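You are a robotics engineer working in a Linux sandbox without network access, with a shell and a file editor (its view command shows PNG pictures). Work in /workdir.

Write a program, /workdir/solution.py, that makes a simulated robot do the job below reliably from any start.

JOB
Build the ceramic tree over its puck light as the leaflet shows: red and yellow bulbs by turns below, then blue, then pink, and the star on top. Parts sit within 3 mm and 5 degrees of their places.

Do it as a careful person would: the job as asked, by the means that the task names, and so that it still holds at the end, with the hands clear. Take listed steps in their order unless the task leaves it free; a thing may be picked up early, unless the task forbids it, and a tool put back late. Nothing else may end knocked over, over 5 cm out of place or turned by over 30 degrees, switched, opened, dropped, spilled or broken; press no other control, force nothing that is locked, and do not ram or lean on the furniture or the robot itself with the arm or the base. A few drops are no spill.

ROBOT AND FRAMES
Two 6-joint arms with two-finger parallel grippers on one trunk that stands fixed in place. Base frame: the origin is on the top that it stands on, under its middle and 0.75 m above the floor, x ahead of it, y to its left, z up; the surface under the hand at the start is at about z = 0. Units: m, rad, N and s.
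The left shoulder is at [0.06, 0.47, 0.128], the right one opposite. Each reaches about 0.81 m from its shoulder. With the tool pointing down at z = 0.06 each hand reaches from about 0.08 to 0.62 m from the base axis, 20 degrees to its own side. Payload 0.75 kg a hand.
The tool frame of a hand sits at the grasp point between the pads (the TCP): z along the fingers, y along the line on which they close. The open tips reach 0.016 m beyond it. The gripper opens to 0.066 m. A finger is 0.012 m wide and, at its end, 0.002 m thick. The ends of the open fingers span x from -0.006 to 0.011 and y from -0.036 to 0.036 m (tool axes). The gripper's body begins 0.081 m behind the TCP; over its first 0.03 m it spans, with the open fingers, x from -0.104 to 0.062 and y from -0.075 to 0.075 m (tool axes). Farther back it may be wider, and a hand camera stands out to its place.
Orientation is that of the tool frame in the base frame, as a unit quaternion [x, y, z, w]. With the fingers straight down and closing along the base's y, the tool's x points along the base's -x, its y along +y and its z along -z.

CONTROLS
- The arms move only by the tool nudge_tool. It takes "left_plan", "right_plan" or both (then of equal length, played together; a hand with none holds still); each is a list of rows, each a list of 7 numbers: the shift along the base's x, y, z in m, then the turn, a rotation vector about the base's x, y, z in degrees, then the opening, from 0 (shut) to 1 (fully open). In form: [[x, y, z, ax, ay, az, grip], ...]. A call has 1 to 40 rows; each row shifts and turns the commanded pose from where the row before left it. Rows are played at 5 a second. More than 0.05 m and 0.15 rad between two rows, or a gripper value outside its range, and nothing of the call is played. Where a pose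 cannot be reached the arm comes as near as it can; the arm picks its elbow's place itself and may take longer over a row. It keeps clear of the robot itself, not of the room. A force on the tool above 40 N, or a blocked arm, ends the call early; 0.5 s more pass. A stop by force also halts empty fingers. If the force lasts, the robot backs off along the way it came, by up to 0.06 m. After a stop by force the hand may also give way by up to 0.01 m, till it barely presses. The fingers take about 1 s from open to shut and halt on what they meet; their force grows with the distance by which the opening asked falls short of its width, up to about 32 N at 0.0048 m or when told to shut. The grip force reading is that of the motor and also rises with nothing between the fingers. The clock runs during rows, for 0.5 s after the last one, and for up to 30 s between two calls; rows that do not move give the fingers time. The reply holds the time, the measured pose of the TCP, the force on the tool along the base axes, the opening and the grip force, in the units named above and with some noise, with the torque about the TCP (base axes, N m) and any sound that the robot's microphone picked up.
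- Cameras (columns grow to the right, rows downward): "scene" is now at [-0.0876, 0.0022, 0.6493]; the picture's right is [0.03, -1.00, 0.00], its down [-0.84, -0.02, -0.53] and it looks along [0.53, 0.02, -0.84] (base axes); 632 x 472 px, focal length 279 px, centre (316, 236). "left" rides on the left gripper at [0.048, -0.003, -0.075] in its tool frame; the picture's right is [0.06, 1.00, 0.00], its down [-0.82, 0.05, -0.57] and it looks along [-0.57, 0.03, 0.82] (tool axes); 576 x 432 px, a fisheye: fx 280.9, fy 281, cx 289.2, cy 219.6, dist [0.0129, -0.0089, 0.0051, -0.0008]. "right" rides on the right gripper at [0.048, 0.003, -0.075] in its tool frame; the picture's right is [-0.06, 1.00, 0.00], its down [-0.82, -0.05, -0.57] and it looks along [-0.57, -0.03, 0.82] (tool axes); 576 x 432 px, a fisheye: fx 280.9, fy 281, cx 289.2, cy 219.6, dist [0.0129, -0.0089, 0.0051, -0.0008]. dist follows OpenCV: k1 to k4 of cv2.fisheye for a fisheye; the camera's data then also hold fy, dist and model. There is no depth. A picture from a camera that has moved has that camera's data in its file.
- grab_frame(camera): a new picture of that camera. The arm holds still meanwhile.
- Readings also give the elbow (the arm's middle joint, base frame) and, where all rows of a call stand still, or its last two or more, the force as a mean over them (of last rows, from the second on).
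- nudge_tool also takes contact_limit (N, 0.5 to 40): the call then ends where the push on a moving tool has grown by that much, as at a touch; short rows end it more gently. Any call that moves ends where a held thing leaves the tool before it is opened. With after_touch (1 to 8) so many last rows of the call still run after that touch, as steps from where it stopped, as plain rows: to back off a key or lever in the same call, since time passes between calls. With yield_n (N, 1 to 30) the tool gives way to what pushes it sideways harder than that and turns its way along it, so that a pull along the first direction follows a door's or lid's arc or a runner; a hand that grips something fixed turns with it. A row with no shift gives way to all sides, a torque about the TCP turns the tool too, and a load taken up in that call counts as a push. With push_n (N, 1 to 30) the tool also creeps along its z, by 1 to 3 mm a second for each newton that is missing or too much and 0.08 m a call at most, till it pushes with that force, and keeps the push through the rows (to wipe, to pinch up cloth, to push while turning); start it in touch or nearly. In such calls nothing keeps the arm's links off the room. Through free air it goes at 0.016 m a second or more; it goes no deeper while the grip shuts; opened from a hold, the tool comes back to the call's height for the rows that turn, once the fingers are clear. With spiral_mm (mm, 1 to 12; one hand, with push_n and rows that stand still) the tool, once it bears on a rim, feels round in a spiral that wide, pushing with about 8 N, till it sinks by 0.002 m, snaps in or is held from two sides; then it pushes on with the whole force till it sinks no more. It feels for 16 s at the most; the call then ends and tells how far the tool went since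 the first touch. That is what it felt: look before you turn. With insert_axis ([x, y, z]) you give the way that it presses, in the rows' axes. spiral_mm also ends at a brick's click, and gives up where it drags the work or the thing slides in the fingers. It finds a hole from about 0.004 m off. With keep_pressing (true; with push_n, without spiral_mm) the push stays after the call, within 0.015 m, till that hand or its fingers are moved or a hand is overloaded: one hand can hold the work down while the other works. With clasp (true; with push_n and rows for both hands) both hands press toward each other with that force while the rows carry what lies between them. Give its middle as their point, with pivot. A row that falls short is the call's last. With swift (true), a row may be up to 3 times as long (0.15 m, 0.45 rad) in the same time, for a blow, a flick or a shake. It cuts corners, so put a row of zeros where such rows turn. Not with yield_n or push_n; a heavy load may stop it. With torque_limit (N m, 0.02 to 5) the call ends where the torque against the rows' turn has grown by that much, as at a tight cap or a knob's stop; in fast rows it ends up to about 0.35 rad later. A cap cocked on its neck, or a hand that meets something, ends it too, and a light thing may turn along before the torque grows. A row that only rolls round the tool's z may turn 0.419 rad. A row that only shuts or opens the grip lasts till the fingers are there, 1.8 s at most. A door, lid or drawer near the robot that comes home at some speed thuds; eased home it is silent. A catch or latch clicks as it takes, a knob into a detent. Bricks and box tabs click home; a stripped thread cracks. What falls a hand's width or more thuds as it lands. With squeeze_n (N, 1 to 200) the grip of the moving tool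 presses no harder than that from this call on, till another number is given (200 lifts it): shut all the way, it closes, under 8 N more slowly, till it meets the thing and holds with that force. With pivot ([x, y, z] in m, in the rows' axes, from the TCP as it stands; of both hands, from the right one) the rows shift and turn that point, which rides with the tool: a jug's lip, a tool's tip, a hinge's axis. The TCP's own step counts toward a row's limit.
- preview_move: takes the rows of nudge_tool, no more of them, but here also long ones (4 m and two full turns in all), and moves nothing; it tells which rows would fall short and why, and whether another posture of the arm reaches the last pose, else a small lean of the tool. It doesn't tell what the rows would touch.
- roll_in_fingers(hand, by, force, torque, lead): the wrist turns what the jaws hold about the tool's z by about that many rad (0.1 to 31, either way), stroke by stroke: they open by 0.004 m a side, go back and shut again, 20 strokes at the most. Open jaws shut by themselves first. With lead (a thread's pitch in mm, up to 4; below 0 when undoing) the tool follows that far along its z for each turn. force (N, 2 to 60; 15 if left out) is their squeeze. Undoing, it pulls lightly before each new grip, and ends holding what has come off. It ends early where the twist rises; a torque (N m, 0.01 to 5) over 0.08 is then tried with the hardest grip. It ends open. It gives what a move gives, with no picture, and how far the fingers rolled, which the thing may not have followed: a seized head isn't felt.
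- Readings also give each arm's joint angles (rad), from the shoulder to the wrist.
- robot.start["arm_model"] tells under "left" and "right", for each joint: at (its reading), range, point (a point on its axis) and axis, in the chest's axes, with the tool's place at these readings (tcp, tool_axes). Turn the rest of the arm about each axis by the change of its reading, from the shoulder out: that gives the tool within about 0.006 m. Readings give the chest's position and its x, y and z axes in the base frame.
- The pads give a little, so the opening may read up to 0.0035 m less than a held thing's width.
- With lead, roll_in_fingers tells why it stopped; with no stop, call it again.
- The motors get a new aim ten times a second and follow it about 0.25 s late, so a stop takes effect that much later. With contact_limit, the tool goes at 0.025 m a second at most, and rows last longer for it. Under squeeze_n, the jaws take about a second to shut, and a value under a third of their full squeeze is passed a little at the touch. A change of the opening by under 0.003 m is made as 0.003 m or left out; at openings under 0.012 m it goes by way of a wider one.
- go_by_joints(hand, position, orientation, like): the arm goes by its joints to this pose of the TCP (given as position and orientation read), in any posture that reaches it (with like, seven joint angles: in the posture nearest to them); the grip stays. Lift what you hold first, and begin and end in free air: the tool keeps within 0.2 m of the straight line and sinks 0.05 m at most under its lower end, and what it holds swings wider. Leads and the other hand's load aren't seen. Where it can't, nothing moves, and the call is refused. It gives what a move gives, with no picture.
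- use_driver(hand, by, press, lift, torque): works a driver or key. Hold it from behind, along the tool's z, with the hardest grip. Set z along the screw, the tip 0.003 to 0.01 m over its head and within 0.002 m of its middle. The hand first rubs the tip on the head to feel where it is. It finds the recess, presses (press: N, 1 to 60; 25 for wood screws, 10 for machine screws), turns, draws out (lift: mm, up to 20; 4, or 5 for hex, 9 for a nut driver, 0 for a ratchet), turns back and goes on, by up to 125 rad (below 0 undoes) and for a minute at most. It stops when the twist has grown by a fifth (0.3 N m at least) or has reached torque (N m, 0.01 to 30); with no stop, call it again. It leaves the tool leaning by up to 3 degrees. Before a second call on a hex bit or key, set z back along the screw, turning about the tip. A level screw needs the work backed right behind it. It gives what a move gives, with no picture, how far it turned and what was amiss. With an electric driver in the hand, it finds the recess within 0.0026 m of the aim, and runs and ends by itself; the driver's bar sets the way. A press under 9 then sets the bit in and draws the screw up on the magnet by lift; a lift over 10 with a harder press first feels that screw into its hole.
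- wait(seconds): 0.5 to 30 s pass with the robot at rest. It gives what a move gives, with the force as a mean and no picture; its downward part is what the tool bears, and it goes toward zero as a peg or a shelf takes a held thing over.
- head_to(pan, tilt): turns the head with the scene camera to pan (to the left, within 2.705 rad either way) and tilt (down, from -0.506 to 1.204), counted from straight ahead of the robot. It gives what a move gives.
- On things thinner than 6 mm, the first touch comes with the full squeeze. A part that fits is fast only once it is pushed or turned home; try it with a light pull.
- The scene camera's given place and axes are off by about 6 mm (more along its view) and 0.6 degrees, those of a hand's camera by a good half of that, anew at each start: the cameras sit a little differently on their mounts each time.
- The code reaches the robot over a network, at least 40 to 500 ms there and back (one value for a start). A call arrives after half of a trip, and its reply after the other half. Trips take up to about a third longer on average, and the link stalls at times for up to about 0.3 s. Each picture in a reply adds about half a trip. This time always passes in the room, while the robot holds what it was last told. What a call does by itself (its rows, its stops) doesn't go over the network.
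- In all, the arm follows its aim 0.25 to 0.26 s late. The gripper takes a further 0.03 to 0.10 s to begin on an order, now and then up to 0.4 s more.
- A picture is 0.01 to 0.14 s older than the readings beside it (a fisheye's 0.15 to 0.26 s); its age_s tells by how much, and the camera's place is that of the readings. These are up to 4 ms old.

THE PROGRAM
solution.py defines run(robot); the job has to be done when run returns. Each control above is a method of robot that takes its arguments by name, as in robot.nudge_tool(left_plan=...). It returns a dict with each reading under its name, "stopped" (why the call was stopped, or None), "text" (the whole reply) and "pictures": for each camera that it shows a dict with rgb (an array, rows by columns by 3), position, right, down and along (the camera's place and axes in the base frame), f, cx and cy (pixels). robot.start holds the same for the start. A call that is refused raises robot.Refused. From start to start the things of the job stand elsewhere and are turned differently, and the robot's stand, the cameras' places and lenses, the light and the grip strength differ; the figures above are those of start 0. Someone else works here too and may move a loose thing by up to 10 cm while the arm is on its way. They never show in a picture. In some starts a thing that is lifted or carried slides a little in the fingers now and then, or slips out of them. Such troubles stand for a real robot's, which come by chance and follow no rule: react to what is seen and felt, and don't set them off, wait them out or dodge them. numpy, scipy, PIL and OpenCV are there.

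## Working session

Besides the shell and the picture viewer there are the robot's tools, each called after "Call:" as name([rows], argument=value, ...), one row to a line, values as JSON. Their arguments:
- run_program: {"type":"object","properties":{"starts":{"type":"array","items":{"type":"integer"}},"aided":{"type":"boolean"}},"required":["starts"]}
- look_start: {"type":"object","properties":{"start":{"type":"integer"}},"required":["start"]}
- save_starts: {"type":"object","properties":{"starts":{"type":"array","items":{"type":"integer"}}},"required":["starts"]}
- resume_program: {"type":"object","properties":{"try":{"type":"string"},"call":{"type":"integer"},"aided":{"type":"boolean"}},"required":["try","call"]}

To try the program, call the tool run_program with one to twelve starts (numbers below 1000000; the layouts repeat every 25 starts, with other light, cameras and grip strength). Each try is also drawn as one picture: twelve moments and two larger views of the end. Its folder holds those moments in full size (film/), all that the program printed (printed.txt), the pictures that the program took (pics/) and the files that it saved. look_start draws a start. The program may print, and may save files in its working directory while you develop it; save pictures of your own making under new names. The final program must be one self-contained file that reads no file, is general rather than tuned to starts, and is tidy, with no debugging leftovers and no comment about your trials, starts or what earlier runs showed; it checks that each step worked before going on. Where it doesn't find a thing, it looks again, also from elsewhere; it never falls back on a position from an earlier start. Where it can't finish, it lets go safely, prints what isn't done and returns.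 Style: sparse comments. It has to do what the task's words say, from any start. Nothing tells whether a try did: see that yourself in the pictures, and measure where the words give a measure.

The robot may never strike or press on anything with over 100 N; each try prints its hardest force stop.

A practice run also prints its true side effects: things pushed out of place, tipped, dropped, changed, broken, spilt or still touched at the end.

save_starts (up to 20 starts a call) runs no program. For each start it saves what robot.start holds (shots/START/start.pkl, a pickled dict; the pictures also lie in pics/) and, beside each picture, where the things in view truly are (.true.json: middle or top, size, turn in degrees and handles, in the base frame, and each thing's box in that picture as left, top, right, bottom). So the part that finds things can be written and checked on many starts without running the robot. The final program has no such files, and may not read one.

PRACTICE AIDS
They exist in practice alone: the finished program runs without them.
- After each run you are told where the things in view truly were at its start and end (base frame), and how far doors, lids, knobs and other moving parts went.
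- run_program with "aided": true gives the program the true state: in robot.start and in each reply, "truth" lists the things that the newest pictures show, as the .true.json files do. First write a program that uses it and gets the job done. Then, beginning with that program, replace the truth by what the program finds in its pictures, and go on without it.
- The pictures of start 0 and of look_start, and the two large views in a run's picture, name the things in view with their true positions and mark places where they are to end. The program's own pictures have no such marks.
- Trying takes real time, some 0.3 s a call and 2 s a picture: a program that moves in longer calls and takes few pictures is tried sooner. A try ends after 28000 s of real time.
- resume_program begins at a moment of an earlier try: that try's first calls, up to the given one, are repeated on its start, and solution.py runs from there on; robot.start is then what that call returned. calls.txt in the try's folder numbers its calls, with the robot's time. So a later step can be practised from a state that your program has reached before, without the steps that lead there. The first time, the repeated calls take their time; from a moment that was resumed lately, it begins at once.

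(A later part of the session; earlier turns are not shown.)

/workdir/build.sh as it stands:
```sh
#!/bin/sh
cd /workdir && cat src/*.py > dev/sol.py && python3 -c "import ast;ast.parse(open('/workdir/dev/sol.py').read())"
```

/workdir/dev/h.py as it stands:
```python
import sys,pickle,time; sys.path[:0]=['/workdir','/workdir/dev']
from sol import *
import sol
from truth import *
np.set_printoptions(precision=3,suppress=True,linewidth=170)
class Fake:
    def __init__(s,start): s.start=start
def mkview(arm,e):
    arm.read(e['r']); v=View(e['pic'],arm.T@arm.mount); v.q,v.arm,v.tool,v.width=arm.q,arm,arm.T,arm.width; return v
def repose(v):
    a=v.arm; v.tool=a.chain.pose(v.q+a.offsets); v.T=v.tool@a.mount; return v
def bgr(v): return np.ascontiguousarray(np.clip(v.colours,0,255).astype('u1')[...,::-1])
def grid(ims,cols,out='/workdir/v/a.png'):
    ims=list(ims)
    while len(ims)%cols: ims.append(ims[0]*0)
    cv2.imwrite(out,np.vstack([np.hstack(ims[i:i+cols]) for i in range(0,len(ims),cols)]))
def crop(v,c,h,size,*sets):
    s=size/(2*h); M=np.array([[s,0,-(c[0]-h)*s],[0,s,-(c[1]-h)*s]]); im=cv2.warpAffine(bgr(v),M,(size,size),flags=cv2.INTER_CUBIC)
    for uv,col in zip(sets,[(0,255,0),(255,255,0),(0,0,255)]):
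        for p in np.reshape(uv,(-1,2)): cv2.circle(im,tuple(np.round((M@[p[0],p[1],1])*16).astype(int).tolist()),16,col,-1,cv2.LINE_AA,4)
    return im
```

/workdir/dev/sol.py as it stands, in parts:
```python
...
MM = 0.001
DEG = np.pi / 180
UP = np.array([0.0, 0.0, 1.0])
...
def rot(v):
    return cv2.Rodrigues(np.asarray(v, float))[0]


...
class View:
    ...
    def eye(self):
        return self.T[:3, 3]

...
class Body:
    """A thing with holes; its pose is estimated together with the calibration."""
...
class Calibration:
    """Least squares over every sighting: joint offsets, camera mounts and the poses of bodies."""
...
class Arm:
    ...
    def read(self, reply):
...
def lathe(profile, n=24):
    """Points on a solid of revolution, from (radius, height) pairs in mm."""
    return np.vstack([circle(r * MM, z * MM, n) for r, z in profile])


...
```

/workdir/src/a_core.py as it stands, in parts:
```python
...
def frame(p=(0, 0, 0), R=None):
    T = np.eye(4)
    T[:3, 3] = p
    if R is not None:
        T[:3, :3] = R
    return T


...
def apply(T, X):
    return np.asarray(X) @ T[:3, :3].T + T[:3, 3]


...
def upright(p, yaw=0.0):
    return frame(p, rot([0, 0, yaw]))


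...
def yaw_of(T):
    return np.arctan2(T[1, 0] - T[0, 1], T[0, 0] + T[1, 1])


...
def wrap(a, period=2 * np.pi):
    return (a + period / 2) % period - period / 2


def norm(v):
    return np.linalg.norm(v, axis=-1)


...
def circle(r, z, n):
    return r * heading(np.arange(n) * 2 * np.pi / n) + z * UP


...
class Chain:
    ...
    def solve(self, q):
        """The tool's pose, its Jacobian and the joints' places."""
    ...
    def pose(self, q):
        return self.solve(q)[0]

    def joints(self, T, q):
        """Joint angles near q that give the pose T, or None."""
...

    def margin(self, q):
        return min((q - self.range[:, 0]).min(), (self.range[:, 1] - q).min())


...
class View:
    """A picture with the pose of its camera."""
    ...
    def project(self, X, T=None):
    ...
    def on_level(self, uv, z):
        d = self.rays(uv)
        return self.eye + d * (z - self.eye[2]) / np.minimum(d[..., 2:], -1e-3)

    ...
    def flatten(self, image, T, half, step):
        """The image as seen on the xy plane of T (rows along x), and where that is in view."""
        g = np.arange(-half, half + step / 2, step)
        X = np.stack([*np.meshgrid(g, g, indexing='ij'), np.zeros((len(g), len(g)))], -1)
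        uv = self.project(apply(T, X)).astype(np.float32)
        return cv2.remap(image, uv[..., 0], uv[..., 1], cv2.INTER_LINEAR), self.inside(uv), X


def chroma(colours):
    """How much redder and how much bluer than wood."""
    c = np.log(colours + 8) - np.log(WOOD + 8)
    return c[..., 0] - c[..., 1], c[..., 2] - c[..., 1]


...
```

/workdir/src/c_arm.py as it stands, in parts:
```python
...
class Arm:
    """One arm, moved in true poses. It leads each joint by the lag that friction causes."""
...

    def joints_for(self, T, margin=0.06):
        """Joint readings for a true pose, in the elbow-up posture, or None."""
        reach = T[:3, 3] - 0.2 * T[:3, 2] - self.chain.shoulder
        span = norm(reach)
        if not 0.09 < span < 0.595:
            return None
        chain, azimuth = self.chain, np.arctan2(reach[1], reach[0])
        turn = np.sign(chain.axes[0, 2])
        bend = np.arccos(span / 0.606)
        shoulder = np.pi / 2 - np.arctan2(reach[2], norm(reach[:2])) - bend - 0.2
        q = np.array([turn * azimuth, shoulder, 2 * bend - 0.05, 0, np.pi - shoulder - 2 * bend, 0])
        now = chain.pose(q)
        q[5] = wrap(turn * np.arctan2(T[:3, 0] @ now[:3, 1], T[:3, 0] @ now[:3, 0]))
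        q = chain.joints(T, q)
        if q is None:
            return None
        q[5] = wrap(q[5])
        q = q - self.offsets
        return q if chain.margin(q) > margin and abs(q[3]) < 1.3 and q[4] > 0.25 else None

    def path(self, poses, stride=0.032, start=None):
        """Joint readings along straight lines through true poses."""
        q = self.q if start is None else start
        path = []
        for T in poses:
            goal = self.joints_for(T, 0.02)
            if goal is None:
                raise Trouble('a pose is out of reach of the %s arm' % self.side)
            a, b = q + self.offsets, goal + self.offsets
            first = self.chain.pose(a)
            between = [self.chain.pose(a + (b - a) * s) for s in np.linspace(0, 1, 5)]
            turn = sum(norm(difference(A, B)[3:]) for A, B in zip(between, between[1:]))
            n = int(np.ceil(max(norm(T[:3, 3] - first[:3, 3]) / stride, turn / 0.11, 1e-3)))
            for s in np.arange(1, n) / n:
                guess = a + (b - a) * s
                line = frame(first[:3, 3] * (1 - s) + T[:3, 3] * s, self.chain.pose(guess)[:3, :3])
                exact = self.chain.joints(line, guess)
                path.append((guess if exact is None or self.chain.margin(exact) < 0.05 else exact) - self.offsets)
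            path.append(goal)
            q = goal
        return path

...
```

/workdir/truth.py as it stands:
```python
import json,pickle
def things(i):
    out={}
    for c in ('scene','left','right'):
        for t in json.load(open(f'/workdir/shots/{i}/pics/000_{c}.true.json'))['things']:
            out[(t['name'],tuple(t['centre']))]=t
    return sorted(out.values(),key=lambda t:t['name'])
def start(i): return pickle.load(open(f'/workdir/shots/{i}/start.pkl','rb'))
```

View /workdir/v/a.png

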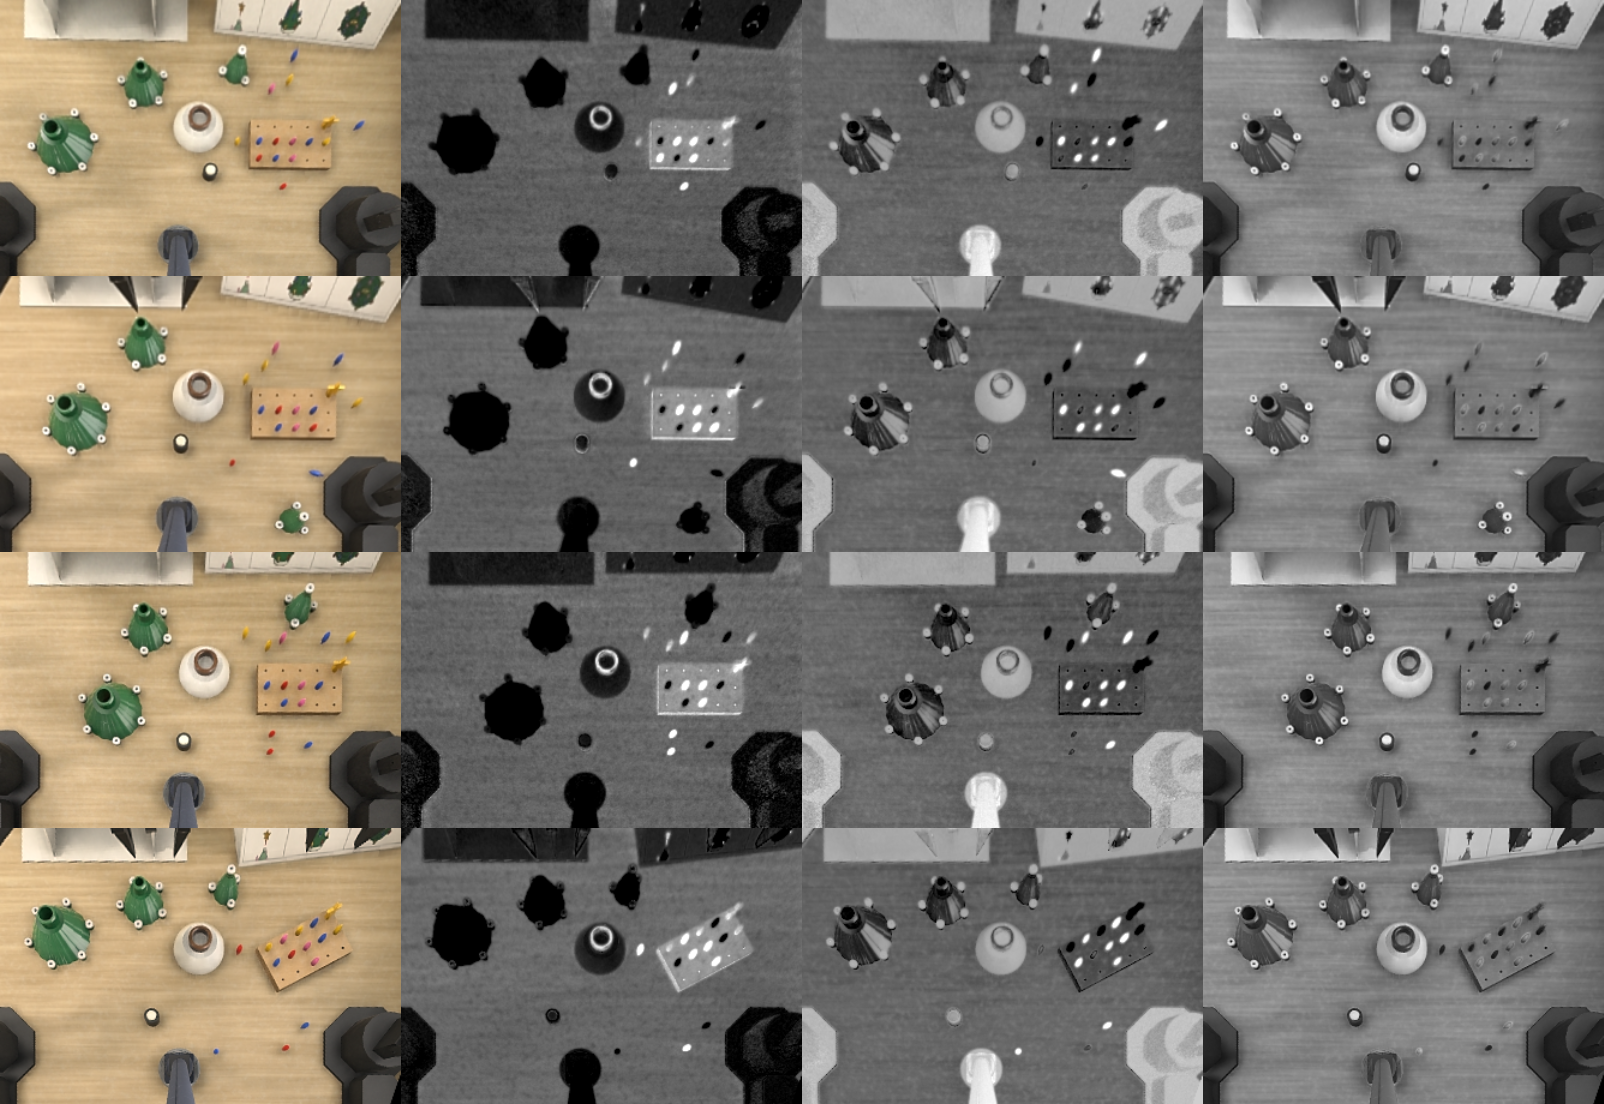

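```bash
cd /workdir && cat > src/e_scene.py <<'E'


# ---------------------------------------------------------------- colours and the overview

# For each colour: its direction in chroma, and channel weights that make it stand out from all else.
HUES = {'red': (-8 * DEG, [1.0, -1.3, -0.3]), 'pink': (39 * DEG, [1.0, -2.3, 1.0]),
        'blue': (115 * DEG, [-0.6, -0.6, 1.0]), 'yellow': (-83 * DEG, [0.5, 0.5, -1.6])}


def classes(view):
    colours = cv2.GaussianBlur(view.colours, (0, 0), 0.6)
    a, b = chroma(colours)
    light = colours.max(2)
    return {'green': (a < -0.3) & (b < 0.45) & (light > 25),
            'white': (np.hypot(a + 0.14, b - 0.26) < 0.14) & (light > 125),
            'wood': (np.abs(a) < 0.05) & (np.abs(b + 0.02) < 0.13) & (light > 90),
            'rack': (a > 0.045) & (a < 0.2) & (np.abs(b + 0.08) < 0.14) & (light > 90),
            'brown': (a > 0.12) & (a < 0.6) & (np.abs(b) < 0.4) & (light < 185),
            'dark': light < 110, 'bright': colours.min(2) > 150}


def colour_mask(view, colour):
    a, b = chroma(cv2.GaussianBlur(view.colours, (0, 0), 0.6))
    hue, strength = np.arctan2(b, a), np.hypot(a, b)
    least = {'red': 0.55, 'pink': 0.4, 'blue': 0.58, 'yellow': 0.45}[colour]
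    bright = view.colours.max(2) > (70 if colour == 'blue' else 85)
    return (np.abs(wrap(hue - HUES[colour][0])) < 23 * DEG) & (strength > least) & bright


def blobs(mask, least):
    """The pixels of each patch in a mask."""
    labels, _ = ndimage.label(mask, np.ones((3, 3)))
    patches = [np.argwhere(labels[box] == k + 1)[:, ::-1] + [box[1].start, box[0].start]
               for k, box in enumerate(ndimage.find_objects(labels))]
    return [patch for patch in patches if len(patch) >= least]


def search(view, maps, probes, yaws=(0.0,), avoid=(), step=0.008):
    """The pose on the table at which probes (points, class, weight) score best, and that score."""
    def scores(places, yaw):
        total = np.zeros(len(places))
        for points, name, weight in probes:
            uv = np.round(view.project(places[:, None] + points @ rot([0, 0, yaw]).T)).astype(int)
            at = np.clip(uv, 0, np.array(maps[name].shape[::-1]) - 1)
            total += weight * (maps[name][at[..., 1], at[..., 0]] & view.inside(uv)).mean(1)
        return total

    def best(places, yaws):
        table = np.array([scores(places, yaw) for yaw in yaws])
        weights = np.clip(table - table.max() + 0.02, 0, None)
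        k = np.unravel_index(table.argmax(), table.shape)
        weights *= norm(places - places[k[1]]) < step
        return np.average(places, 0, weights.sum(0)), yaws[k[0]], table.max()

    places = np.mgrid[-0.1:0.58:step, -0.58:0.55:step, 0:1].reshape(3, -1).T
    for centre, radius in avoid:
        places = places[norm((places - centre)[:, :2]) > radius]
    place, yaw, _ = best(places, yaws)
    fine = place + np.mgrid[-8:9, -8:9, 0:1].reshape(3, -1).T * step / 6
    place, yaw, score = best(fine, yaw + np.arange(-9, 10, 1.5) * DEG if len(yaws) > 1 else yaws)
    return upright(place, yaw), score


def rectangle(half, z):
    t = np.linspace(-1, 1, 9)
    x, y = np.r_[t, t, 0 * t + 1, 0 * t - 1], np.r_[0 * t + 1, 0 * t - 1, t, t]
    return np.c_[x * half[0], y * half[1], 0 * x + z]


def spot_tier(view, maps, tier, avoid):
    r = tier.radius / MM
    inside = lathe([(0.9 * r, 5), (0.6 * r, 22), (0.3 * r, 45)], 12)
    outside = lathe([(r + 14, 3)], 16)
    T, score = search(view, maps, [(inside, 'green', 1), (outside, 'green', -1), (outside, 'wood', 0.4)], avoid=avoid)
    return T if score > 0.6 else None


def spot_base(view, maps):
    T, score = search(view, maps, [(lathe([(48, 25), (58, 10)], 12), 'white', 1), (lathe([(23, 58)], 12), 'brown', 1),
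                                   (lathe([(80, 5)], 12), 'white', -1)])
    return T if score > 0.9 else None


def spot_puck(view, maps):
    T, score = search(view, maps, [(lathe([(3, 36), (7, 36)], 5), 'bright', 1), (lathe([(16, 32)], 12), 'dark', 1),
                                   (lathe([(40, 0)], 8), 'dark', -0.5), (lathe([(17, 32)], 8), 'green', -1)], step=0.005)
    return T if score > 1.35 else None


def spot_rack(view, maps):
    half = RACK_HALF
    T, score = search(view, maps, [(rectangle(half - 0.006, RACK_TOP), 'rack', 1), (rectangle(half / 3, RACK_TOP), 'rack', 0.3),
                                   (rectangle(half + 0.008, RACK_TOP), 'rack', -1)], np.arange(-90, 90, 15) * DEG, step=0.016)
    return T if score > 0.5 else None


def spot_bulbs(view, maps):
    """Colour, pixels and rough place of every bulb-coloured patch on the table."""
    found = []
    for colour in HUES:
        for patch in blobs(colour_mask(view, colour), 3):
            place = view.on_level(patch.mean(0), 0.022)
            area = len(patch) * (norm(place - view.eye) / view.focal[0]) ** 2
            uv = np.round(view.project(place + lathe([(28, -22), (40, -22)], 8))).astype(int)
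            if not (view.inside(uv).all() and -0.12 < place[0] < 0.6 and abs(place[1]) < 0.6 and 45e-6 < area < 1500e-6):
                continue
            if (maps['wood'] | maps['rack'])[uv[:, 1], uv[:, 0]].mean() > 0.3:
                found.append((colour, place, area))
    return found
E
cat > src/d_parts.py <<'E'


# ---------------------------------------------------------------- the parts

RACK_TOP = 0.017
RACK_HALF = np.array([0.059, 0.101])
E
./build.sh; cat > dev/t5.py <<'E'
from h import *
class Ti:
    def __init__(s,r): s.radius=r
for i in range(30):
    s=start(i); v=View(s['pictures']['scene']); t0=time.time(); m=classes(v); tr=things(i); out=[]; avoid=[]
    for name,r in (('large',0.070),('medium',0.047),('small',0.028)):
        T=spot_tier(v,m,Ti(r),avoid); t=[t for t in tr if t['name'].startswith(name)]
        if T is not None: avoid.append((T[:3,3],r+0.03))
        out.append('%s %s'%(name[0],None if T is None else np.round((T[:2,3]-t[0]['centre'][:2])*1000).astype(int) if t else '?'))
    T=spot_puck(v,m); t=[t for t in tr if 'puck' in t['name']]; out.append('p %s'%(None if T is None else np.round((T[:2,3]-t[0]['centre'][:2])*1000).astype(int)))
    T=spot_base(v,m); out.append('b %s'%(None if T is None else T[:2,3]))
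    T=spot_rack(v,m); out.append('r %s'%(None if T is None else np.r_[T[:2,3],round(np.degrees(yaw_of(T)))]))
    B=spot_bulbs(v,m); cnt=[sum(b[0]==c for b in B) for c in HUES]
    miss=[(t['name'][:4],t['centre']) for t in tr if 'bulb' in t['name'] and not any(b[0] in t['name'] and norm(b[1][:2]-t['centre'][:2])<0.03 for b in B)]
    print(i,' '.join(out),cnt,miss,'%.1fs'%(time.time()-t0),sorted(int(b[2]*1e6) for b in B if b[0]=='yellow'))
E
cd dev && python3 t5.py
```

```text
0 l [-1 -4] m [-15  -1] s [-16  -4] p [-13   6] b [ 0.291 -0.047] r [ 0.246 -0.212  2.   ] [3, 3, 5, 4] [] 0.6s [122, 165, 239, 506]
1 l [1 8] m [6 4] s [12 15] p [5 7] b [ 0.313 -0.043] r [ 0.27  -0.276  6.   ] [3, 3, 5, 4] [] 0.5s [148, 178, 216, 576]
2 l [  23 -227] m [  28 -182] s [-120  402] p [3 1] b [ 0.311 -0.048] r [ 0.266 -0.276  4.   ] [3, 3, 5, 4] [] 0.5s [190, 226, 228, 558]
3 l [-1  7] m [ 5 12] s [6 3] p [0 4] b None r [ 0.257 -0.271  2.   ] [3, 3, 5, 4] [] 0.6s [87, 93, 122, 366]
4 l [   3 -215] m [ 120 -232] s [-202  439] p [1 0] b None r [ 0.265 -0.276 -3.   ] [3, 3, 5, 4] [] 0.6s [113, 160, 223, 554]
5 l [ 3 -6] m [ 3 -1] s [-4  5] p [-2  0] b [ 0.356 -0.049] r [ 0.305 -0.276 -3.   ] [3, 3, 5, 4] [] 0.6s [147, 162, 173, 428]
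6 l [-1  3] m [4 7] s [-5  1] p [-3  3] b [ 0.308 -0.045] r [ 0.255 -0.281  0.   ] [3, 3, 5, 4] [] 0.5s [143, 172, 240, 477]
7 l [-7 -5] m [ 2 -3] s [-17  -3] p [-5  0] b [ 0.299 -0.05 ] r [ 0.255 -0.276 -3.   ] [3, 3, 5, 4] [] 0.5s [171, 180, 214, 565]
8 l [ 3 11] m [2 7] s [7 6] p [-3  3] b None r [ 0.261 -0.273 -3.   ] [3, 3, 5, 4] [] 0.5s [96, 100, 155, 416]
9 l [2 6] m [10  8] s [ 1 19] p [4 7] b [ 0.309 -0.045] r [ 0.265 -0.278 -6.   ] [3, 3, 5, 4] [] 0.5s [127, 147, 269, 576]
10 l [ 119 -229] m [-243 -113] s [  9 363] p [-8  4] b [ 0.3   -0.047] r [ 0.257 -0.276 -3.   ] [3, 3, 5, 4] [] 0.5s [164, 226, 253, 576]
11 l [3 4] m [-3  7] s [ 4 12] p [3 5] b [ 0.261 -0.044] r [ 0.217 -0.276 -2.   ] [3, 3, 5, 4] [] 0.6s [186, 207, 215, 497]
12 l [ -9 -10] m [-7 -9] s [-13  -6] p [-7 -7] b [ 0.303 -0.056] r [ 0.249 -0.281 -3.   ] [3, 3, 5, 4] [] 0.5s [128, 217, 276, 543]
13 l [3 6] m [-10  13] s [-15   7] p [-3 10] b [ 0.349 -0.043] r [ 0.308 -0.265  0.   ] [3, 3, 5, 4] [] 0.5s [157, 190, 241, 576]
14 l [-6 -2] m [-19   9] s [-13  -4] p [-3  1] b [ 0.303 -0.049] r [ 0.265 -0.289  0.   ] [3, 3, 5, 4] [] 0.5s [205, 241, 262, 586]
15 l [  4 -17] m [  8 -13] s [ 3 -3] p [  3 -10] b [ 0.311 -0.059] r [ 0.273 -0.295  0.   ] [3, 3, 5, 4] [] 0.5s [187, 196, 307, 616]
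16 l [  3 -10] m [ 3 -5] s [10 -3] p [ 6 -7] b [ 0.312 -0.056] r [ 0.269 -0.287 -3.   ] [3, 3, 5, 4] [] 0.6s [183, 204, 288, 542]
17 l [3 9] m [-1 26] s [-3 33] p [ 2 15] b [ 0.353 -0.034] r [ 0.305 -0.263 -3.   ] [3, 3, 5, 4] [] 0.6s [141, 157, 184, 453]
18 l [  8 -15] m [12 -1] s [  8 -12] p [ 6 -7] b [ 0.359 -0.057] r [ 0.319 -0.289 -2.   ] [3, 3, 5, 4] [] 0.6s [178, 188, 212, 527]
19 l [ 4 -4] m [-3 -2] s [-8  1] p [-3  1] b [ 0.306 -0.052] r [ 0.258 -0.277  6.   ] [3, 3, 5, 4] [] 0.5s [215, 220, 294, 601]
20 l [-3 -7] m [  2 -18] s [ -5 -14] p [-2 -7] b [ 0.304 -0.057] r [ 0.259 -0.286 -4.   ] [3, 3, 5, 4] [] 0.5s [145, 245, 253, 608]
21 l [ -18 -169] m [  35 -228] s [-40 418] p [-7 19] b [ 0.305 -0.028] r [ 0.261 -0.264 -2.   ] [3, 3, 5, 4] [] 0.5s [155, 199, 225, 562]
22 l [-2 -3] m [-1  1] s [3 6] p [ 0 -3] b [ 0.309 -0.051] r [ 0.265 -0.282 -2.   ] [3, 3, 5, 4] [] 0.5s [120, 129, 195, 507]
23 l [-10 -18] m [ -8 -17] s [  2 -11] p [ -6 -18] b [ 0.296 -0.069] r [ 0.259 -0.291  3.   ] [3, 3, 5, 3] [] 0.6s [217, 485, 541]
24 l [6 5] m [3 3] s [9 5] p [2 2] b [ 0.309 -0.047] r [ 0.303 -0.297 28.   ] [3, 3, 5, 4] [] 0.6s [226, 228, 301, 554]
25 l [10 13] m [ 4 16] s [1 7] p [ 1 15] b [ 0.308 -0.035] r [ 0.264 -0.269 -4.   ] [3, 3, 5, 4] [] 0.6s [126, 204, 259, 583]
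26 l [ -6 -11] m [-7 -9] s [-10   0] p [-7 -5] b [ 0.3   -0.054] r [ 0.256 -0.284 -3.   ] [3, 3, 5, 4] [] 0.5s [154, 161, 206, 556]
27 l [ -10 -237] m [-80 218] s [-18   3] p [-16  -5] b None r [ 0.244 -0.273 -3.   ] [3, 3, 5, 4] [] 0.5s [84, 132, 174, 401]
28 l [-12 -12] m [-15 -13] s [-7 -8] p [-4 -8] b [ 0.296 -0.057] r [ 0.255 -0.287 -3.   ] [3, 3, 5, 4] [] 0.5s [187, 195, 231, 503]
29 l [ 9 -7] m [ 3 -6] s [ -1 -10] p [ 4 -2] b [ 0.311 -0.055] r [ 0.263 -0.287 -6.   ] [3, 3, 5, 4] [] 0.5s [161, 194, 277, 601]
```

```bash
cd /workdir && cat > dev/t4.py <<'E'
from h import *
ims=[]
for i in (0,3,4,27,23,8):
    s=start(i); v=View(s['pictures']['scene']); m=classes(v)
    im=np.zeros(v.rgb.shape,'f4')
    for k,c in (('wood',(60,90,110)),('white',(255,255,255)),('brown',(0,0,255)),('rack',(0,160,255)),('green',(0,255,0))): im[m[k]]=c
    for I in (v.colours[...,::-1].copy(),im):
        flat,ok,X=v.flatten(I,frame([0.25,-0.05,0.017]),0.4,0.002); ims.append(np.clip(flat[::-1,::-1][30:330],0,255).astype('u1'))
    a,b=chroma(v.colours); p=np.round(v.project(np.array([[0.3,-0.05,0.0]])+lathe([(48, 25)], 6))).astype(int); print(i,np.c_[a[p[:,1],p[:,0]],b[p[:,1],p[:,0]]].T)
grid(ims,4)
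E
cd dev && python3 t4.py
```

```text
0 [[-0.057 -0.101 -0.101 -0.097 -0.097 -0.055]
 [ 0.112  0.158  0.167  0.19   0.185  0.107]]
3 [[ 0.103 -0.102 -0.108 -0.099 -0.091 -0.096]
 [ 0.008  0.189  0.171  0.153  0.161  0.152]]
4 [[ 0.02  -0.101 -0.097 -0.091 -0.098 -0.099]
 [ 0.092  0.168  0.144  0.185  0.21   0.205]]
27 [[-0.054 -0.061 -0.093 -0.096 -0.104 -0.068]
 [ 0.1    0.105  0.155  0.183  0.19   0.144]]
23 [[-0.064 -0.004 -0.039 -0.086 -0.101  0.179]
 [ 0.171 -0.015  0.125  0.161  0.205 -0.088]]
8 [[ 0.07  -0.106 -0.093 -0.083 -0.093 -0.098]
 [ 0.053  0.176  0.152  0.165  0.171  0.172]]
```

View /workdir/v/a.png

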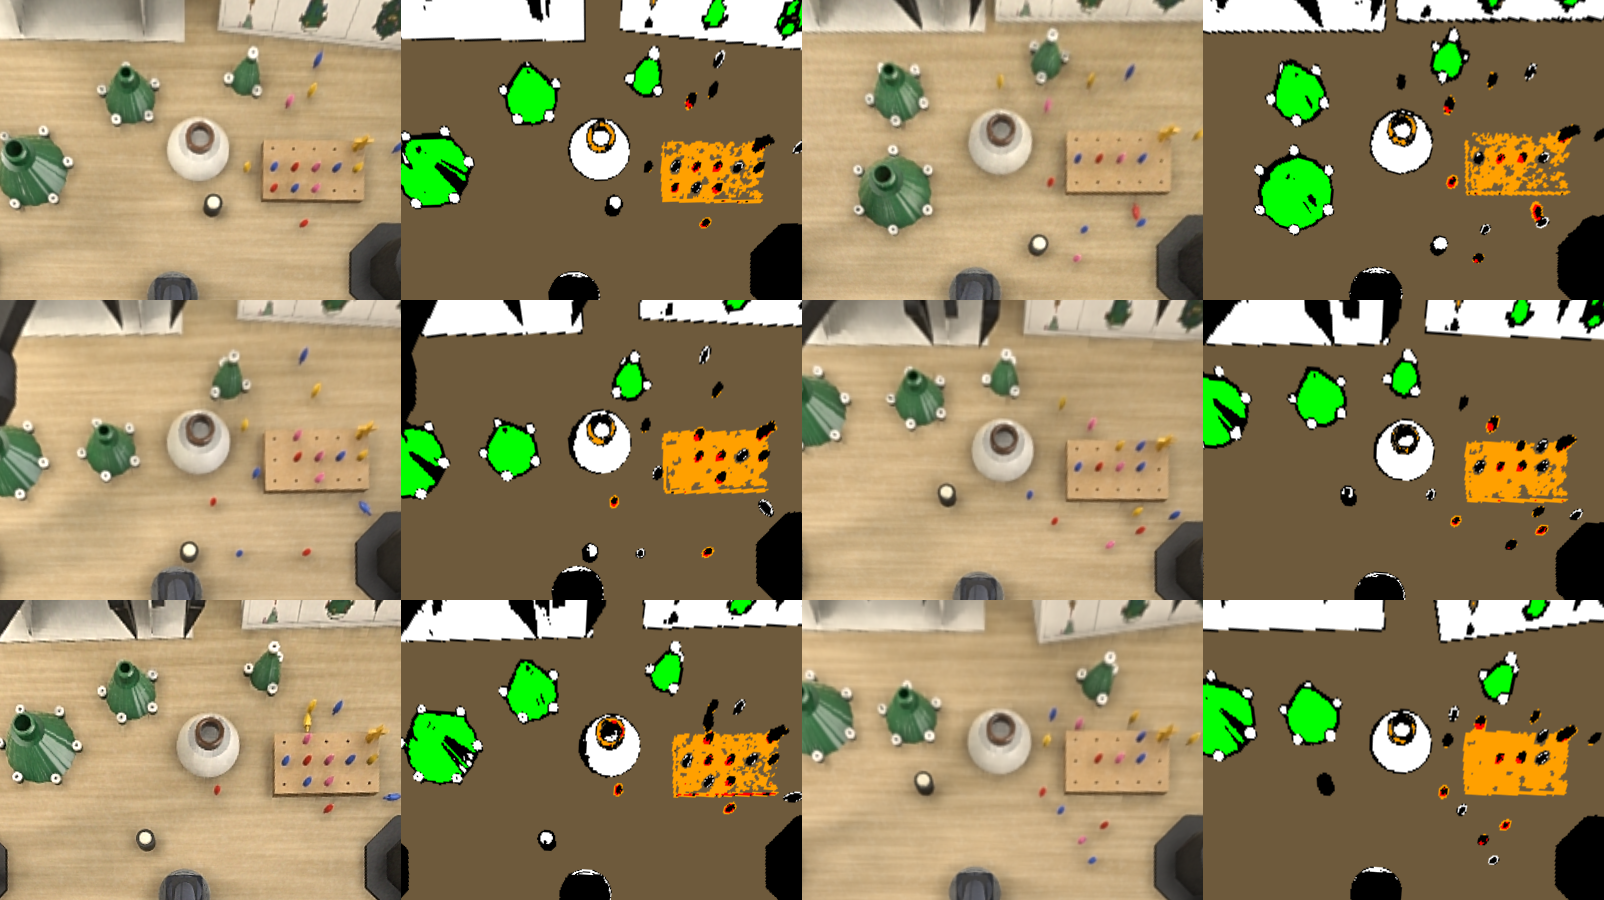

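```bash
cd /workdir && python3 - <<'E'
p='/workdir/src/e_scene.py'
s=open(p).read()
s=s.replace("'white': (np.hypot(a + 0.14, b - 0.26) < 0.14) & (light > 125)","'white': (np.hypot(a + 0.12, b - 0.22) < 0.14) & (light > 115)")
s=s.replace("(a > 0.045) & (a < 0.2)","(a > 0.035) & (a < 0.2)")
s=s.replace("(a > 0.12) & (a < 0.6) & (np.abs(b) < 0.4) & (light < 185)","(a > -0.02) & (a < 0.6) & (np.abs(b) < 0.4) & (colours[..., 1] < 140)")
s=s.replace("""    T, score = search(view, maps, [(rectangle(half - 0.006, RACK_TOP), 'rack', 1), (rectangle(half / 3, RACK_TOP), 'rack', 0.3),
                                   (rectangle(half + 0.008, RACK_TOP), 'rack', -1)], np.arange(-90, 90, 15) * DEG, step=0.016)
    return T if score > 0.5 else None""","""    probes = [(rectangle(half + margin * MM, RACK_TOP), 'rack', weight)
              for margin, weight in ((-38, 0.4), (-14, 0.6), (-4, 0.6), (5, -0.4), (15, -0.4))]
    T, score = search(view, maps, probes, np.arange(-90, 90, 15) * DEG, step=0.018)
    return T if score > 0.6 else None""")
s=s.replace("""    inside = lathe([(0.9 * r, 5), (0.6 * r, 22), (0.3 * r, 45)], 12)
    outside = lathe([(r + 14, 3)], 16)
    T, score = search(view, maps, [(inside, 'green', 1), (outside, 'green', -1), (outside, 'wood', 0.4)], avoid=avoid)
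    return T if score > 0.6 else None""","""    inside = lathe([(r - 3, 5), (r - 8, 8), (0.5 * r, 30)], 12)
    outside = lathe([(r + 14, 3)], 16)
    T, score = search(view, maps, [(inside, 'green', 1), (outside, 'green', -1), (outside, 'wood', 0.2)], avoid=avoid)
    return T if score > 0.72 else None""")
s=s.replace("    return upright(place, yaw), score\n","    search.last = score\n    return upright(place, yaw), score\n")
open(p,'w').write(s)
p='/workdir/dev/t5.py'
s=open(p).read()
s=s.replace("out.append('%s %s'%(name[0],","out.append('%.2f%s %s'%(search.last,name[0],").replace("'p %s'%(","'%.2fp %s'%(search.last,").replace("'b %s'%(","'%.2fb %s'%(search.last,").replace("'r %s'%(","'%.2fr %s'%(search.last,")
s=s.replace(",cnt,miss,'%.1fs'%(time.time()-t0),sorted(int(b[2]*1e6) for b in B if b[0]=='yellow')",",cnt if cnt!=[3,3,5,4] else '',miss or ''")
open(p,'w').write(s)
E
./build.sh; cd dev; python3 t5.py
```

```text
0 0.91l [-10  -6] 1.11m [-15  -1] 1.09s [-11  -2] 2.00p [-13   6] 1.96b [ 0.293 -0.044] 1.39r [ 0.247 -0.273  0.   ]  
1 1.07l [3 6] 1.04m [8 6] 1.11s [21 14] 2.00p [5 7] 1.92b [ 0.315 -0.044] 1.30r [ 0.271 -0.275 -4.   ]  
2 0.79l [6 7] 1.07m [11 -6] 0.86s [17  6] 2.00p [3 1] 1.92b [ 0.312 -0.049] 1.37r [ 0.266 -0.289 -2.   ]  
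3 1.05l [-2  5] 1.03m [ 6 11] 1.07s [14  0] 1.83p [0 4] 2.00b [ 0.309 -0.047] 1.34r [ 0.263 -0.274 -2.   ]  
4 0.82l [-6 -1] 1.15m [-4  1] 1.09s [-2  2] 1.85p [1 0] 1.92b [ 0.307 -0.047] 1.33r [ 0.269 -0.275 -2.   ]  
5 1.05l [-3 -2] 1.03m [ 0 -4] 0.96s [1 3] 2.00p [-2  0] 1.92b [ 0.353 -0.051] 1.31r [ 0.302 -0.277  2.   ]  
6 1.12l [-5  2] 1.10m [1 8] 1.07s [0 0] 2.00p [-3  3] 1.92b [ 0.305 -0.046] 1.29r [ 0.261 -0.279 -3.   ]  
7 1.05l [-9 -3] 1.12m [ 1 -2] 1.04s [-14  -2] 2.00p [-5  0] 1.96b [ 0.303 -0.049] 1.34r [ 0.254 -0.279 -6.   ]  
8 0.99l [1 8] 1.14m [0 6] 1.03s [14  5] 1.67p [-3  3] 1.88b [ 0.308 -0.045] 1.39r [ 0.264 -0.28  -4.   ]  
9 1.08l [1 5] 1.02m [12  7] 1.03s [ 3 13] 1.92p [4 7] 1.92b [ 0.311 -0.046] 1.32r [ 0.265 -0.285 -3.   ]  
10 0.94l [-14   1] 1.11m [-8  5] 1.01s [-14  11] 2.00p [-8  4] 1.92b [ 0.303 -0.046] 1.29r [ 0.257 -0.277 -2.   ]  
11 1.15l [2 3] 1.11m [-2  7] 1.11s [12 10] 2.00p [3 5] 2.00b [ 0.262 -0.044] 1.29r [ 0.219 -0.274 -4.   ]  
12 1.04l [-10 -10] 1.07m [-6 -8] 0.94s [-7 -4] 1.92p [-7 -7] 2.00b [ 0.3   -0.055] 1.32r [ 0.251 -0.283 -2.   ]  
13 1.04l [-4  0] 1.01m [-9 10] 1.12s [-5  7] 2.00p [-3 10] 1.92b [ 0.352 -0.043] 1.32r [ 0.308 -0.271 -3.   ]  
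14 1.04l [-6 -2] 0.84m [-7 -1] 1.11s [-13  -4] 2.00p [-3  1] 2.00b [ 0.305 -0.049] 1.33r [ 0.261 -0.295 -3.   ]  
15 1.11l [  0 -11] 1.06m [  8 -14] 1.05s [ 12 -11] 2.00p [  3 -10] 1.96b [ 0.313 -0.06 ] 1.37r [ 0.272 -0.292  0.   ]  
16 1.06l [ 3 -8] 1.03m [ 6 -8] 1.10s [19 -7] 2.00p [ 6 -7] 1.92b [ 0.312 -0.057] 1.34r [ 0.271 -0.29  -3.   ]  
17 1.01l [3 9] 1.02m [-1 24] 1.02s [ 1 27] 2.00p [ 2 15] 1.96b [ 0.357 -0.034] 1.32r [ 0.306 -0.262 -4.   ]  
18 1.02l [  5 -12] 1.11m [12 -2] 1.07s [  9 -13] 2.00p [ 6 -7] 1.92b [ 0.363 -0.059] 1.26r [ 0.322 -0.286  0.   ]  
19 1.04l [ 0 -2] 1.06m [4 2] 1.14s [-7  3] 2.00p [-3  1] 2.00b [ 0.306 -0.051] 1.27r [ 0.262 -0.279 -2.   ]  
20 1.06l [ -4 -10] 1.07m [  4 -17] 1.07s [  5 -16] 2.00p [-2 -7] 1.92b [ 0.305 -0.059] 1.34r [ 0.266 -0.286 -2.   ]  
21 0.99l [-4 33] 1.06m [-3 28] 1.12s [-2 23] 2.00p [-7 19] 2.00b [ 0.307 -0.028] 1.39r [ 0.266 -0.259  0.   ]  
22 1.12l [-4 -4] 1.03m [-2 -1] 1.08s [6 7] 2.00p [ 0 -3] 2.00b [ 0.308 -0.051] 1.37r [ 0.267 -0.282 -2.   ]  
23 0.97l [-11 -23] 1.07m [ -8 -17] 1.10s [  7 -13] 2.00p [ -6 -18] 2.00b [ 0.304 -0.065] 1.31r [ 0.265 -0.295  0.   ] [3, 3, 5, 3] 
24 1.04l [5 5] 1.12m [3 3] 1.12s [19  2] 2.00p [2 2] 1.96b [ 0.312 -0.048] 1.19r [ 0.296 -0.306 23.   ]  
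25 0.96l [ 2 11] 1.11m [ 5 16] 1.07s [11  7] 2.00p [ 1 15] 1.92b [ 0.309 -0.036] 1.29r [ 0.268 -0.266 -2.   ]  
26 1.01l [ -5 -12] 1.07m [-8 -8] 1.10s [-2  1] 2.00p [-7 -5] 2.00b [ 0.3   -0.054] 1.31r [ 0.25  -0.283 -3.   ]  
27 0.76l [-24 -33] 1.08m [-17  -8] 1.07s [-14   5] 1.67p [-16  -5] 1.96b [ 0.29  -0.051] 1.41r [ 0.248 -0.277  0.   ]  
28 1.02l [-16 -16] 1.07m [-16 -15] 1.10s [  1 -12] 2.00p [-4 -8] 1.96b [ 0.299 -0.056] 1.38r [ 0.26  -0.289  0.   ]  
29 0.97l [ 7 -7] 1.15m [ 2 -5] 1.11s [ 0 -9] 1.94p [ 4 -2] 1.92b [ 0.312 -0.055] 1.33r [ 0.265 -0.284  4.   ]  
```

```bash
cd /workdir && python3 - <<'E'
p='/workdir/src/c_arm.py'
s=open(p).read()
a=s.index("    def joints_for"); b=s.index("    def path(")
s=s[:a]+'''    def joints_for(self, T, margin=0.08):
        """Joint readings for a true pose, or None."""
        q = self.chain.posture(T, 1 - margin / 6)
        if q is None:
            return None
        q = q - self.offsets
        return q if self.chain.margin(q) > margin and abs(q[3]) < 2.4 and q[4] > 0.2 + 2 * margin else None

'''+s[b:]
open(p,'w').write(s)
p='/workdir/src/a_core.py'
s=open(p).read()
s=s.replace('''    def margin(self, q):''','''    def posture(self, T, stretch):
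        """The elbow-up joint angles for the pose T, or None."""
        upper, fore = norm(self.points[2] - self.shoulder), norm(self.points[4] - self.points[2])
        reach = T[:3, 3] - norm(self.tool[:3, 3] - self.points[4]) * T[:3, 2] - self.shoulder
        span = norm(reach)
        if not 0.09 < span < stretch * (upper + fore) or norm(reach[:2]) < 0.07:
            return None
        bend = np.arccos(span / (upper + fore))
        q = np.array([np.sign(self.axes[0, 2]) * np.arctan2(reach[1], reach[0]),
                      np.pi / 2 - np.arctan2(reach[2], norm(reach[:2])) - bend, 2 * bend, 0, 0, 0])
        for joint, column in ((4, 2), (3, 2), (5, 0)):
            now, J, _ = self.solve(q)
            axis, a, b = J[3:, joint], now[:3, column], T[:3, column]
            if joint == 4:
                q[4] = np.arccos(np.clip(J[3:, 3] @ b * np.sign(J[3:, 3] @ a), -1, 1))
            else:
                q[joint] = np.arctan2(np.cross(a, b) @ axis, a @ b - (a @ axis) * (b @ axis))
        return self.joints(T, q)

    def margin(self, q):''')
open(p,'w').write(s)
E
./build.sh; cat > dev/t6.py <<'E'
from h import *
s=start(0); cal=Calibration()
for side in ('left','right'):
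    arm=Arm(Fake(s),side,cal); c=arm.chain
    print(side,c.axes,norm(c.points[2]-c.shoulder),norm(c.points[4]-c.points[2]),norm(c.tool[:3,3]-c.points[4]),c.posture(arm.T,1),arm.q)
rng=np.random.default_rng(0); n=0;t0=time.time();bad=0
for i in range(500):
    q=rng.uniform([-1.5,-0.5,0.5,-2,0.3,-2.8],[1.5,1.1,2.7,2,2,2.8]); T=c.pose(q); r=c.posture(T,0.99)
    if r is None: bad+=1
    elif np.abs(r-q).max()>1e-2: n+=1
print(bad,n,(time.time()-t0)/500)
E
cd dev; python3 t6.py
```

```text
left [[ 0.     0.    -1.   ]
 [ 0.001  1.     0.   ]
 [ 0.001  1.     0.   ]
 [-0.974  0.001 -0.227]
 [ 0.001  1.     0.002]
 [ 0.01  -0.002  1.   ]] 0.3058554397096772 0.2999563468240004 0.19970833733222054 [ 0.002 -0.044  1.385 -0.002  1.809  0.003] [ 0.002 -0.044  1.385 -0.002  1.809  0.003]
right [[ 0.     0.     1.   ]
 [-0.343  0.939  0.   ]
 [-0.343  0.939  0.   ]
 [ 0.913  0.333  0.237]
 [-0.343  0.939  0.   ]
 [-0.01  -0.003 -1.   ]] 0.30592438608257433 0.2999790826041042 0.1997099396625015 [ 0.35  -0.084  1.415  0.001  1.82   0.347] [ 0.35  -0.084  1.415  0.001  1.82   0.347]
8 0 0.0009979491233825684
```

```bash
cd /workdir && cat > src/d_parts.py <<'E'


# ---------------------------------------------------------------- the parts

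RACK_TOP = 0.017
RACK_HALF = np.array([0.059, 0.103])
RACK_HOLES = np.array([[0.042 * i, 0.042 * j, RACK_TOP] for i in range(-1, 2) for j in range(-2, 3)])
COLLAR = [lathe([(27, 45), (27, 57), (24, 60)], 36)]
COLLAR_TOP = np.array([[0, 0, 0.06]])
LENS = [lathe([(12.5, 33), (11, 36)], 36)]
BULB = [lathe([(5, 10), (6.2, 11.2), (6.2, 24), (4.5, 30), (1, 37)]), lathe([(2.3, 0), (2.3, 10)], 12)]
PEG = 0.010


def block(T, radius, top, half=(0, 0)):
    """An obstacle: a rounded box on the table."""
    return [T[0, 3], T[1, 3], yaw_of(T), *half, radius, top]


class Thing:
    """Something whose pose is first only rough, and later measured or estimated as a Body."""

    def __init__(self, name, holes=None):
        self.name, self.holes = name, holes
        self.rough, self.body, self.sure = None, None, False
        self.where = 'table'

    @property
    def T(self):
        return self.rough if self.body is None else self.body.T

    @property
    def place(self):
        return self.T[:3, 3]

    def put(self, T, sure=False, where='table'):
        self.rough, self.body, self.sure, self.where = T, None, sure, where

    def blocks(self):
        slack = 0 if self.sure else 0.012
        return [block(self.T, r * MM + slack, self.place[2] + z * MM) for r, z in self.steps]


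class Base(Thing):
    steps = [(62, 20), (57, 32), (49, 41), (41, 46), (27, 60)]


class Puck(Thing):
    steps = [(18.5, 36)]


class Rack(Thing):
    def blocks(self):
        return [block(self.T, 0.001 if self.sure else 0.012, RACK_TOP, RACK_HALF)]


class Tier(Thing):
    def __init__(self, name, radius, ring, count, hole_height, shoulder, neck, height):
        super().__init__(name, circle(ring * MM, hole_height * MM, count))
        self.radius, self.count, self.neck, self.height = radius * MM, count, neck * MM, height * MM
        self.shoulder = shoulder * MM
        self.steps = [(radius + (neck + 8 - radius) * k / 6, shoulder * (k + 1.3) / 6.3) for k in range(6)] + [(neck, height)]
        self.sockets = self.holes

    def blocks(self):
        if not self.sure:
            return super().blocks() + [block(self.T, norm(self.sockets[0, :2]) + 0.02, self.place[2] + 0.016)]
        return super().blocks() + [block(frame(p), 0.009, p[2] + 0.002) for p in apply(self.T, self.sockets)]


class Bulb(Thing):
    def __init__(self, colour):
        super().__init__(colour + ' bulb')
        self.colour = colour

    @property
    def lying(self):
        return self.T[2, 2] < 0.5

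    @property
    def middle(self):
        return apply(self.T, 0.021 * UP)

    def blocks(self):
        if not self.sure:
            return [block(self.T, 0.02, 0.045)]
        if self.lying:
            along = upright(apply(self.T, 0.0185 * UP), np.arctan2(self.T[1, 2], self.T[0, 2]))
            return [block(along, 0.0063, self.place[2] + 0.0063, (0.0125, 0))]
        return [block(self.T, 0.0063, self.place[2] + 0.029), block(self.T, 0.0035, self.place[2] + 0.037)]


class Star(Thing):
    colour = 'yellow'

    def blocks(self):
        return [block(self.T, 0.004, self.place[2] + 0.058, (0, 0.018)) if self.sure else block(self.T, 0.03, 0.07)]
E
cat > src/f_room.py <<'E'


# ---------------------------------------------------------------- clearance

def box_points(x, y, z, step=0.011):
    axes = [np.linspace(a, b, int(np.ceil((b - a) * MM / step)) + 1) * MM for a, b in (x, y, z)]
    X = np.stack(np.meshgrid(*axes, indexing='ij'), -1)
    shell = np.ones(X.shape[:3], bool)
    shell[1:-1, 1:-1, :-1] = False
    return X[shell]


HAND = np.vstack([box_points((-24, 24), (-75, 75), (-100, -75), 0.013), box_points((40, 62), (-10, 10), (-92, -70)),
                  box_points((-104, -60), (-25, 25), (-130, -90), 0.014)])
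FINGER_SECTIONS = np.array([[16, -2, 8.5, 2.5], [-16, -13, 16, 17], [-45, -25, 25, 21], [-52, -27, 27, 42], [-75, -24, 24, 42]])
FINGER = np.array([[x, y, z] for z in (16, 12, 7, 1, -6, -16, -26, -36, -45, -52, -63)
                   for low, high, thick in [[np.interp(-z, -FINGER_SECTIONS[:, 0], FINGER_SECTIONS[:, k]) for k in (1, 2, 3)]]
                   for x in np.linspace(low, high, int((high - low) // 10) + 2)
                   for y in np.linspace(0, thick, int(thick // 11) + 2)]) * MM


def hand_points(opening):
    finger = FINGER + [0, opening / 2, 0]
    return np.vstack([HAND, finger, finger * [1, -1, 1]])


class Room:
    """Tells how far points are from the table, the things on it and the cards at its back."""
    SIDE_WALL = -0.6
    CARD_SLOPE = 3.0
    ROBOT = [block(np.eye(4), 0.052, 0.02), block(np.eye(4), 0.034, 0.7)] + [
        block(frame([0.06, y, 0]), r, top) for y in (-0.47, 0.47) for r, top in ((0.1, 0.015), (0.055, 0.17))]

    def __init__(self, cards, blocks):
        self.cards, self.blocks = cards, np.array(self.ROBOT + blocks)

    def clearance(self, X, lift=1.0, radius=0.0):
        """The least distance; height above a thing counts lift times."""
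        low, high = X.min(0), X.max(0)
        B = self.blocks
        size = B[:, 3:6].sum(1)[:, None] + 0.08
        B = B[((B[:, :2] > low[:2] - size) & (B[:, :2] < high[:2] + size)).all(1) & (B[:, 6] > low[2] - 0.08)]
        least = min(low[2] * lift, low[1] - self.SIDE_WALL,
                    0.95 * (np.interp(X[:, 1], *self.cards) + X[:, 2] / self.CARD_SLOPE - X[:, 0]).min())
        if len(B):
            dx, dy, c, s = X[:, :1] - B[:, 0], X[:, 1:2] - B[:, 1], np.cos(B[:, 2]), np.sin(B[:, 2])
            aside = np.hypot(np.maximum(np.abs(c * dx + s * dy) - B[:, 3], 0), np.maximum(np.abs(c * dy - s * dx) - B[:, 4], 0))
            aside, above = aside - B[:, 5], (X[:, 2:] - B[:, 6]) * lift
            least = min(least, np.where((aside > 0) & (above > 0), np.hypot(aside, above), np.maximum(aside, above)).min())
        return least - radius

    def arm_clearance(self, arm, q, points, lift=1.0):
        """For the hand with its load, given as points in the tool frame, and for the wrist and forearm."""
        T, _, joints = arm.chain.solve(q + arm.offsets)
        limb = np.vstack([np.linspace(apply(T, -0.125 * UP), joints[4], 4), np.linspace(joints[4], joints[2], 8)[1:-2]])
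        return min(self.clearance(apply(T, points), lift), self.clearance(limb, radius=0.042))


def spot_cards(view, maps):
    """How far ahead the cards at the back begin, for each y."""
    flat, _, X = view.flatten(maps['white'].astype(np.uint8), frame([0.6, 0, 0]), 0.7, 0.005)
    flat = cv2.morphologyEx(flat, cv2.MORPH_OPEN, np.ones((2, 21), np.uint8)) * (X[..., 0] > -0.14)
    edge = np.where(flat.any(0), X[flat.argmax(0), 0, 0] + 0.6, 0.7)
    edge[np.abs(X[0, :, 1]) > 0.55] = 0.7
    return X[0, :, 1], np.minimum(ndimage.minimum_filter1d(edge, 11), 0.62)
E
./build.sh; cat > dev/t4.py <<'E'
from h import *
ims=[]
for i in (0,3,9,13,17,24):
    s=start(i); v=View(s['pictures']['scene']); m=classes(v); y,x=spot_cards(v,m); im=bgr(v)
    P=[np.c_[x,y,0*x],np.c_[np.linspace(-0.1,0.6,60),np.full(60,-0.6),np.zeros(60)],circle(0.1,0.015,40)+[0.06,-0.47,0],circle(0.1,0.015,40)+[0.06,0.47,0],circle(0.055,0.06,40)+[0.06,-0.47,0],circle(0.052,0.02,30),circle(0.034,0.2,30)]
    for p in v.project(np.vstack(P)): cv2.circle(im,(int(p[0]),int(p[1])),1,(0,0,255),-1)
    ims.append(im[60:440,50:620])
grid(ims,3); print(len(HAND),len(FINGER))
E
cd dev && python3 t4.py
```

```text
227 172
```

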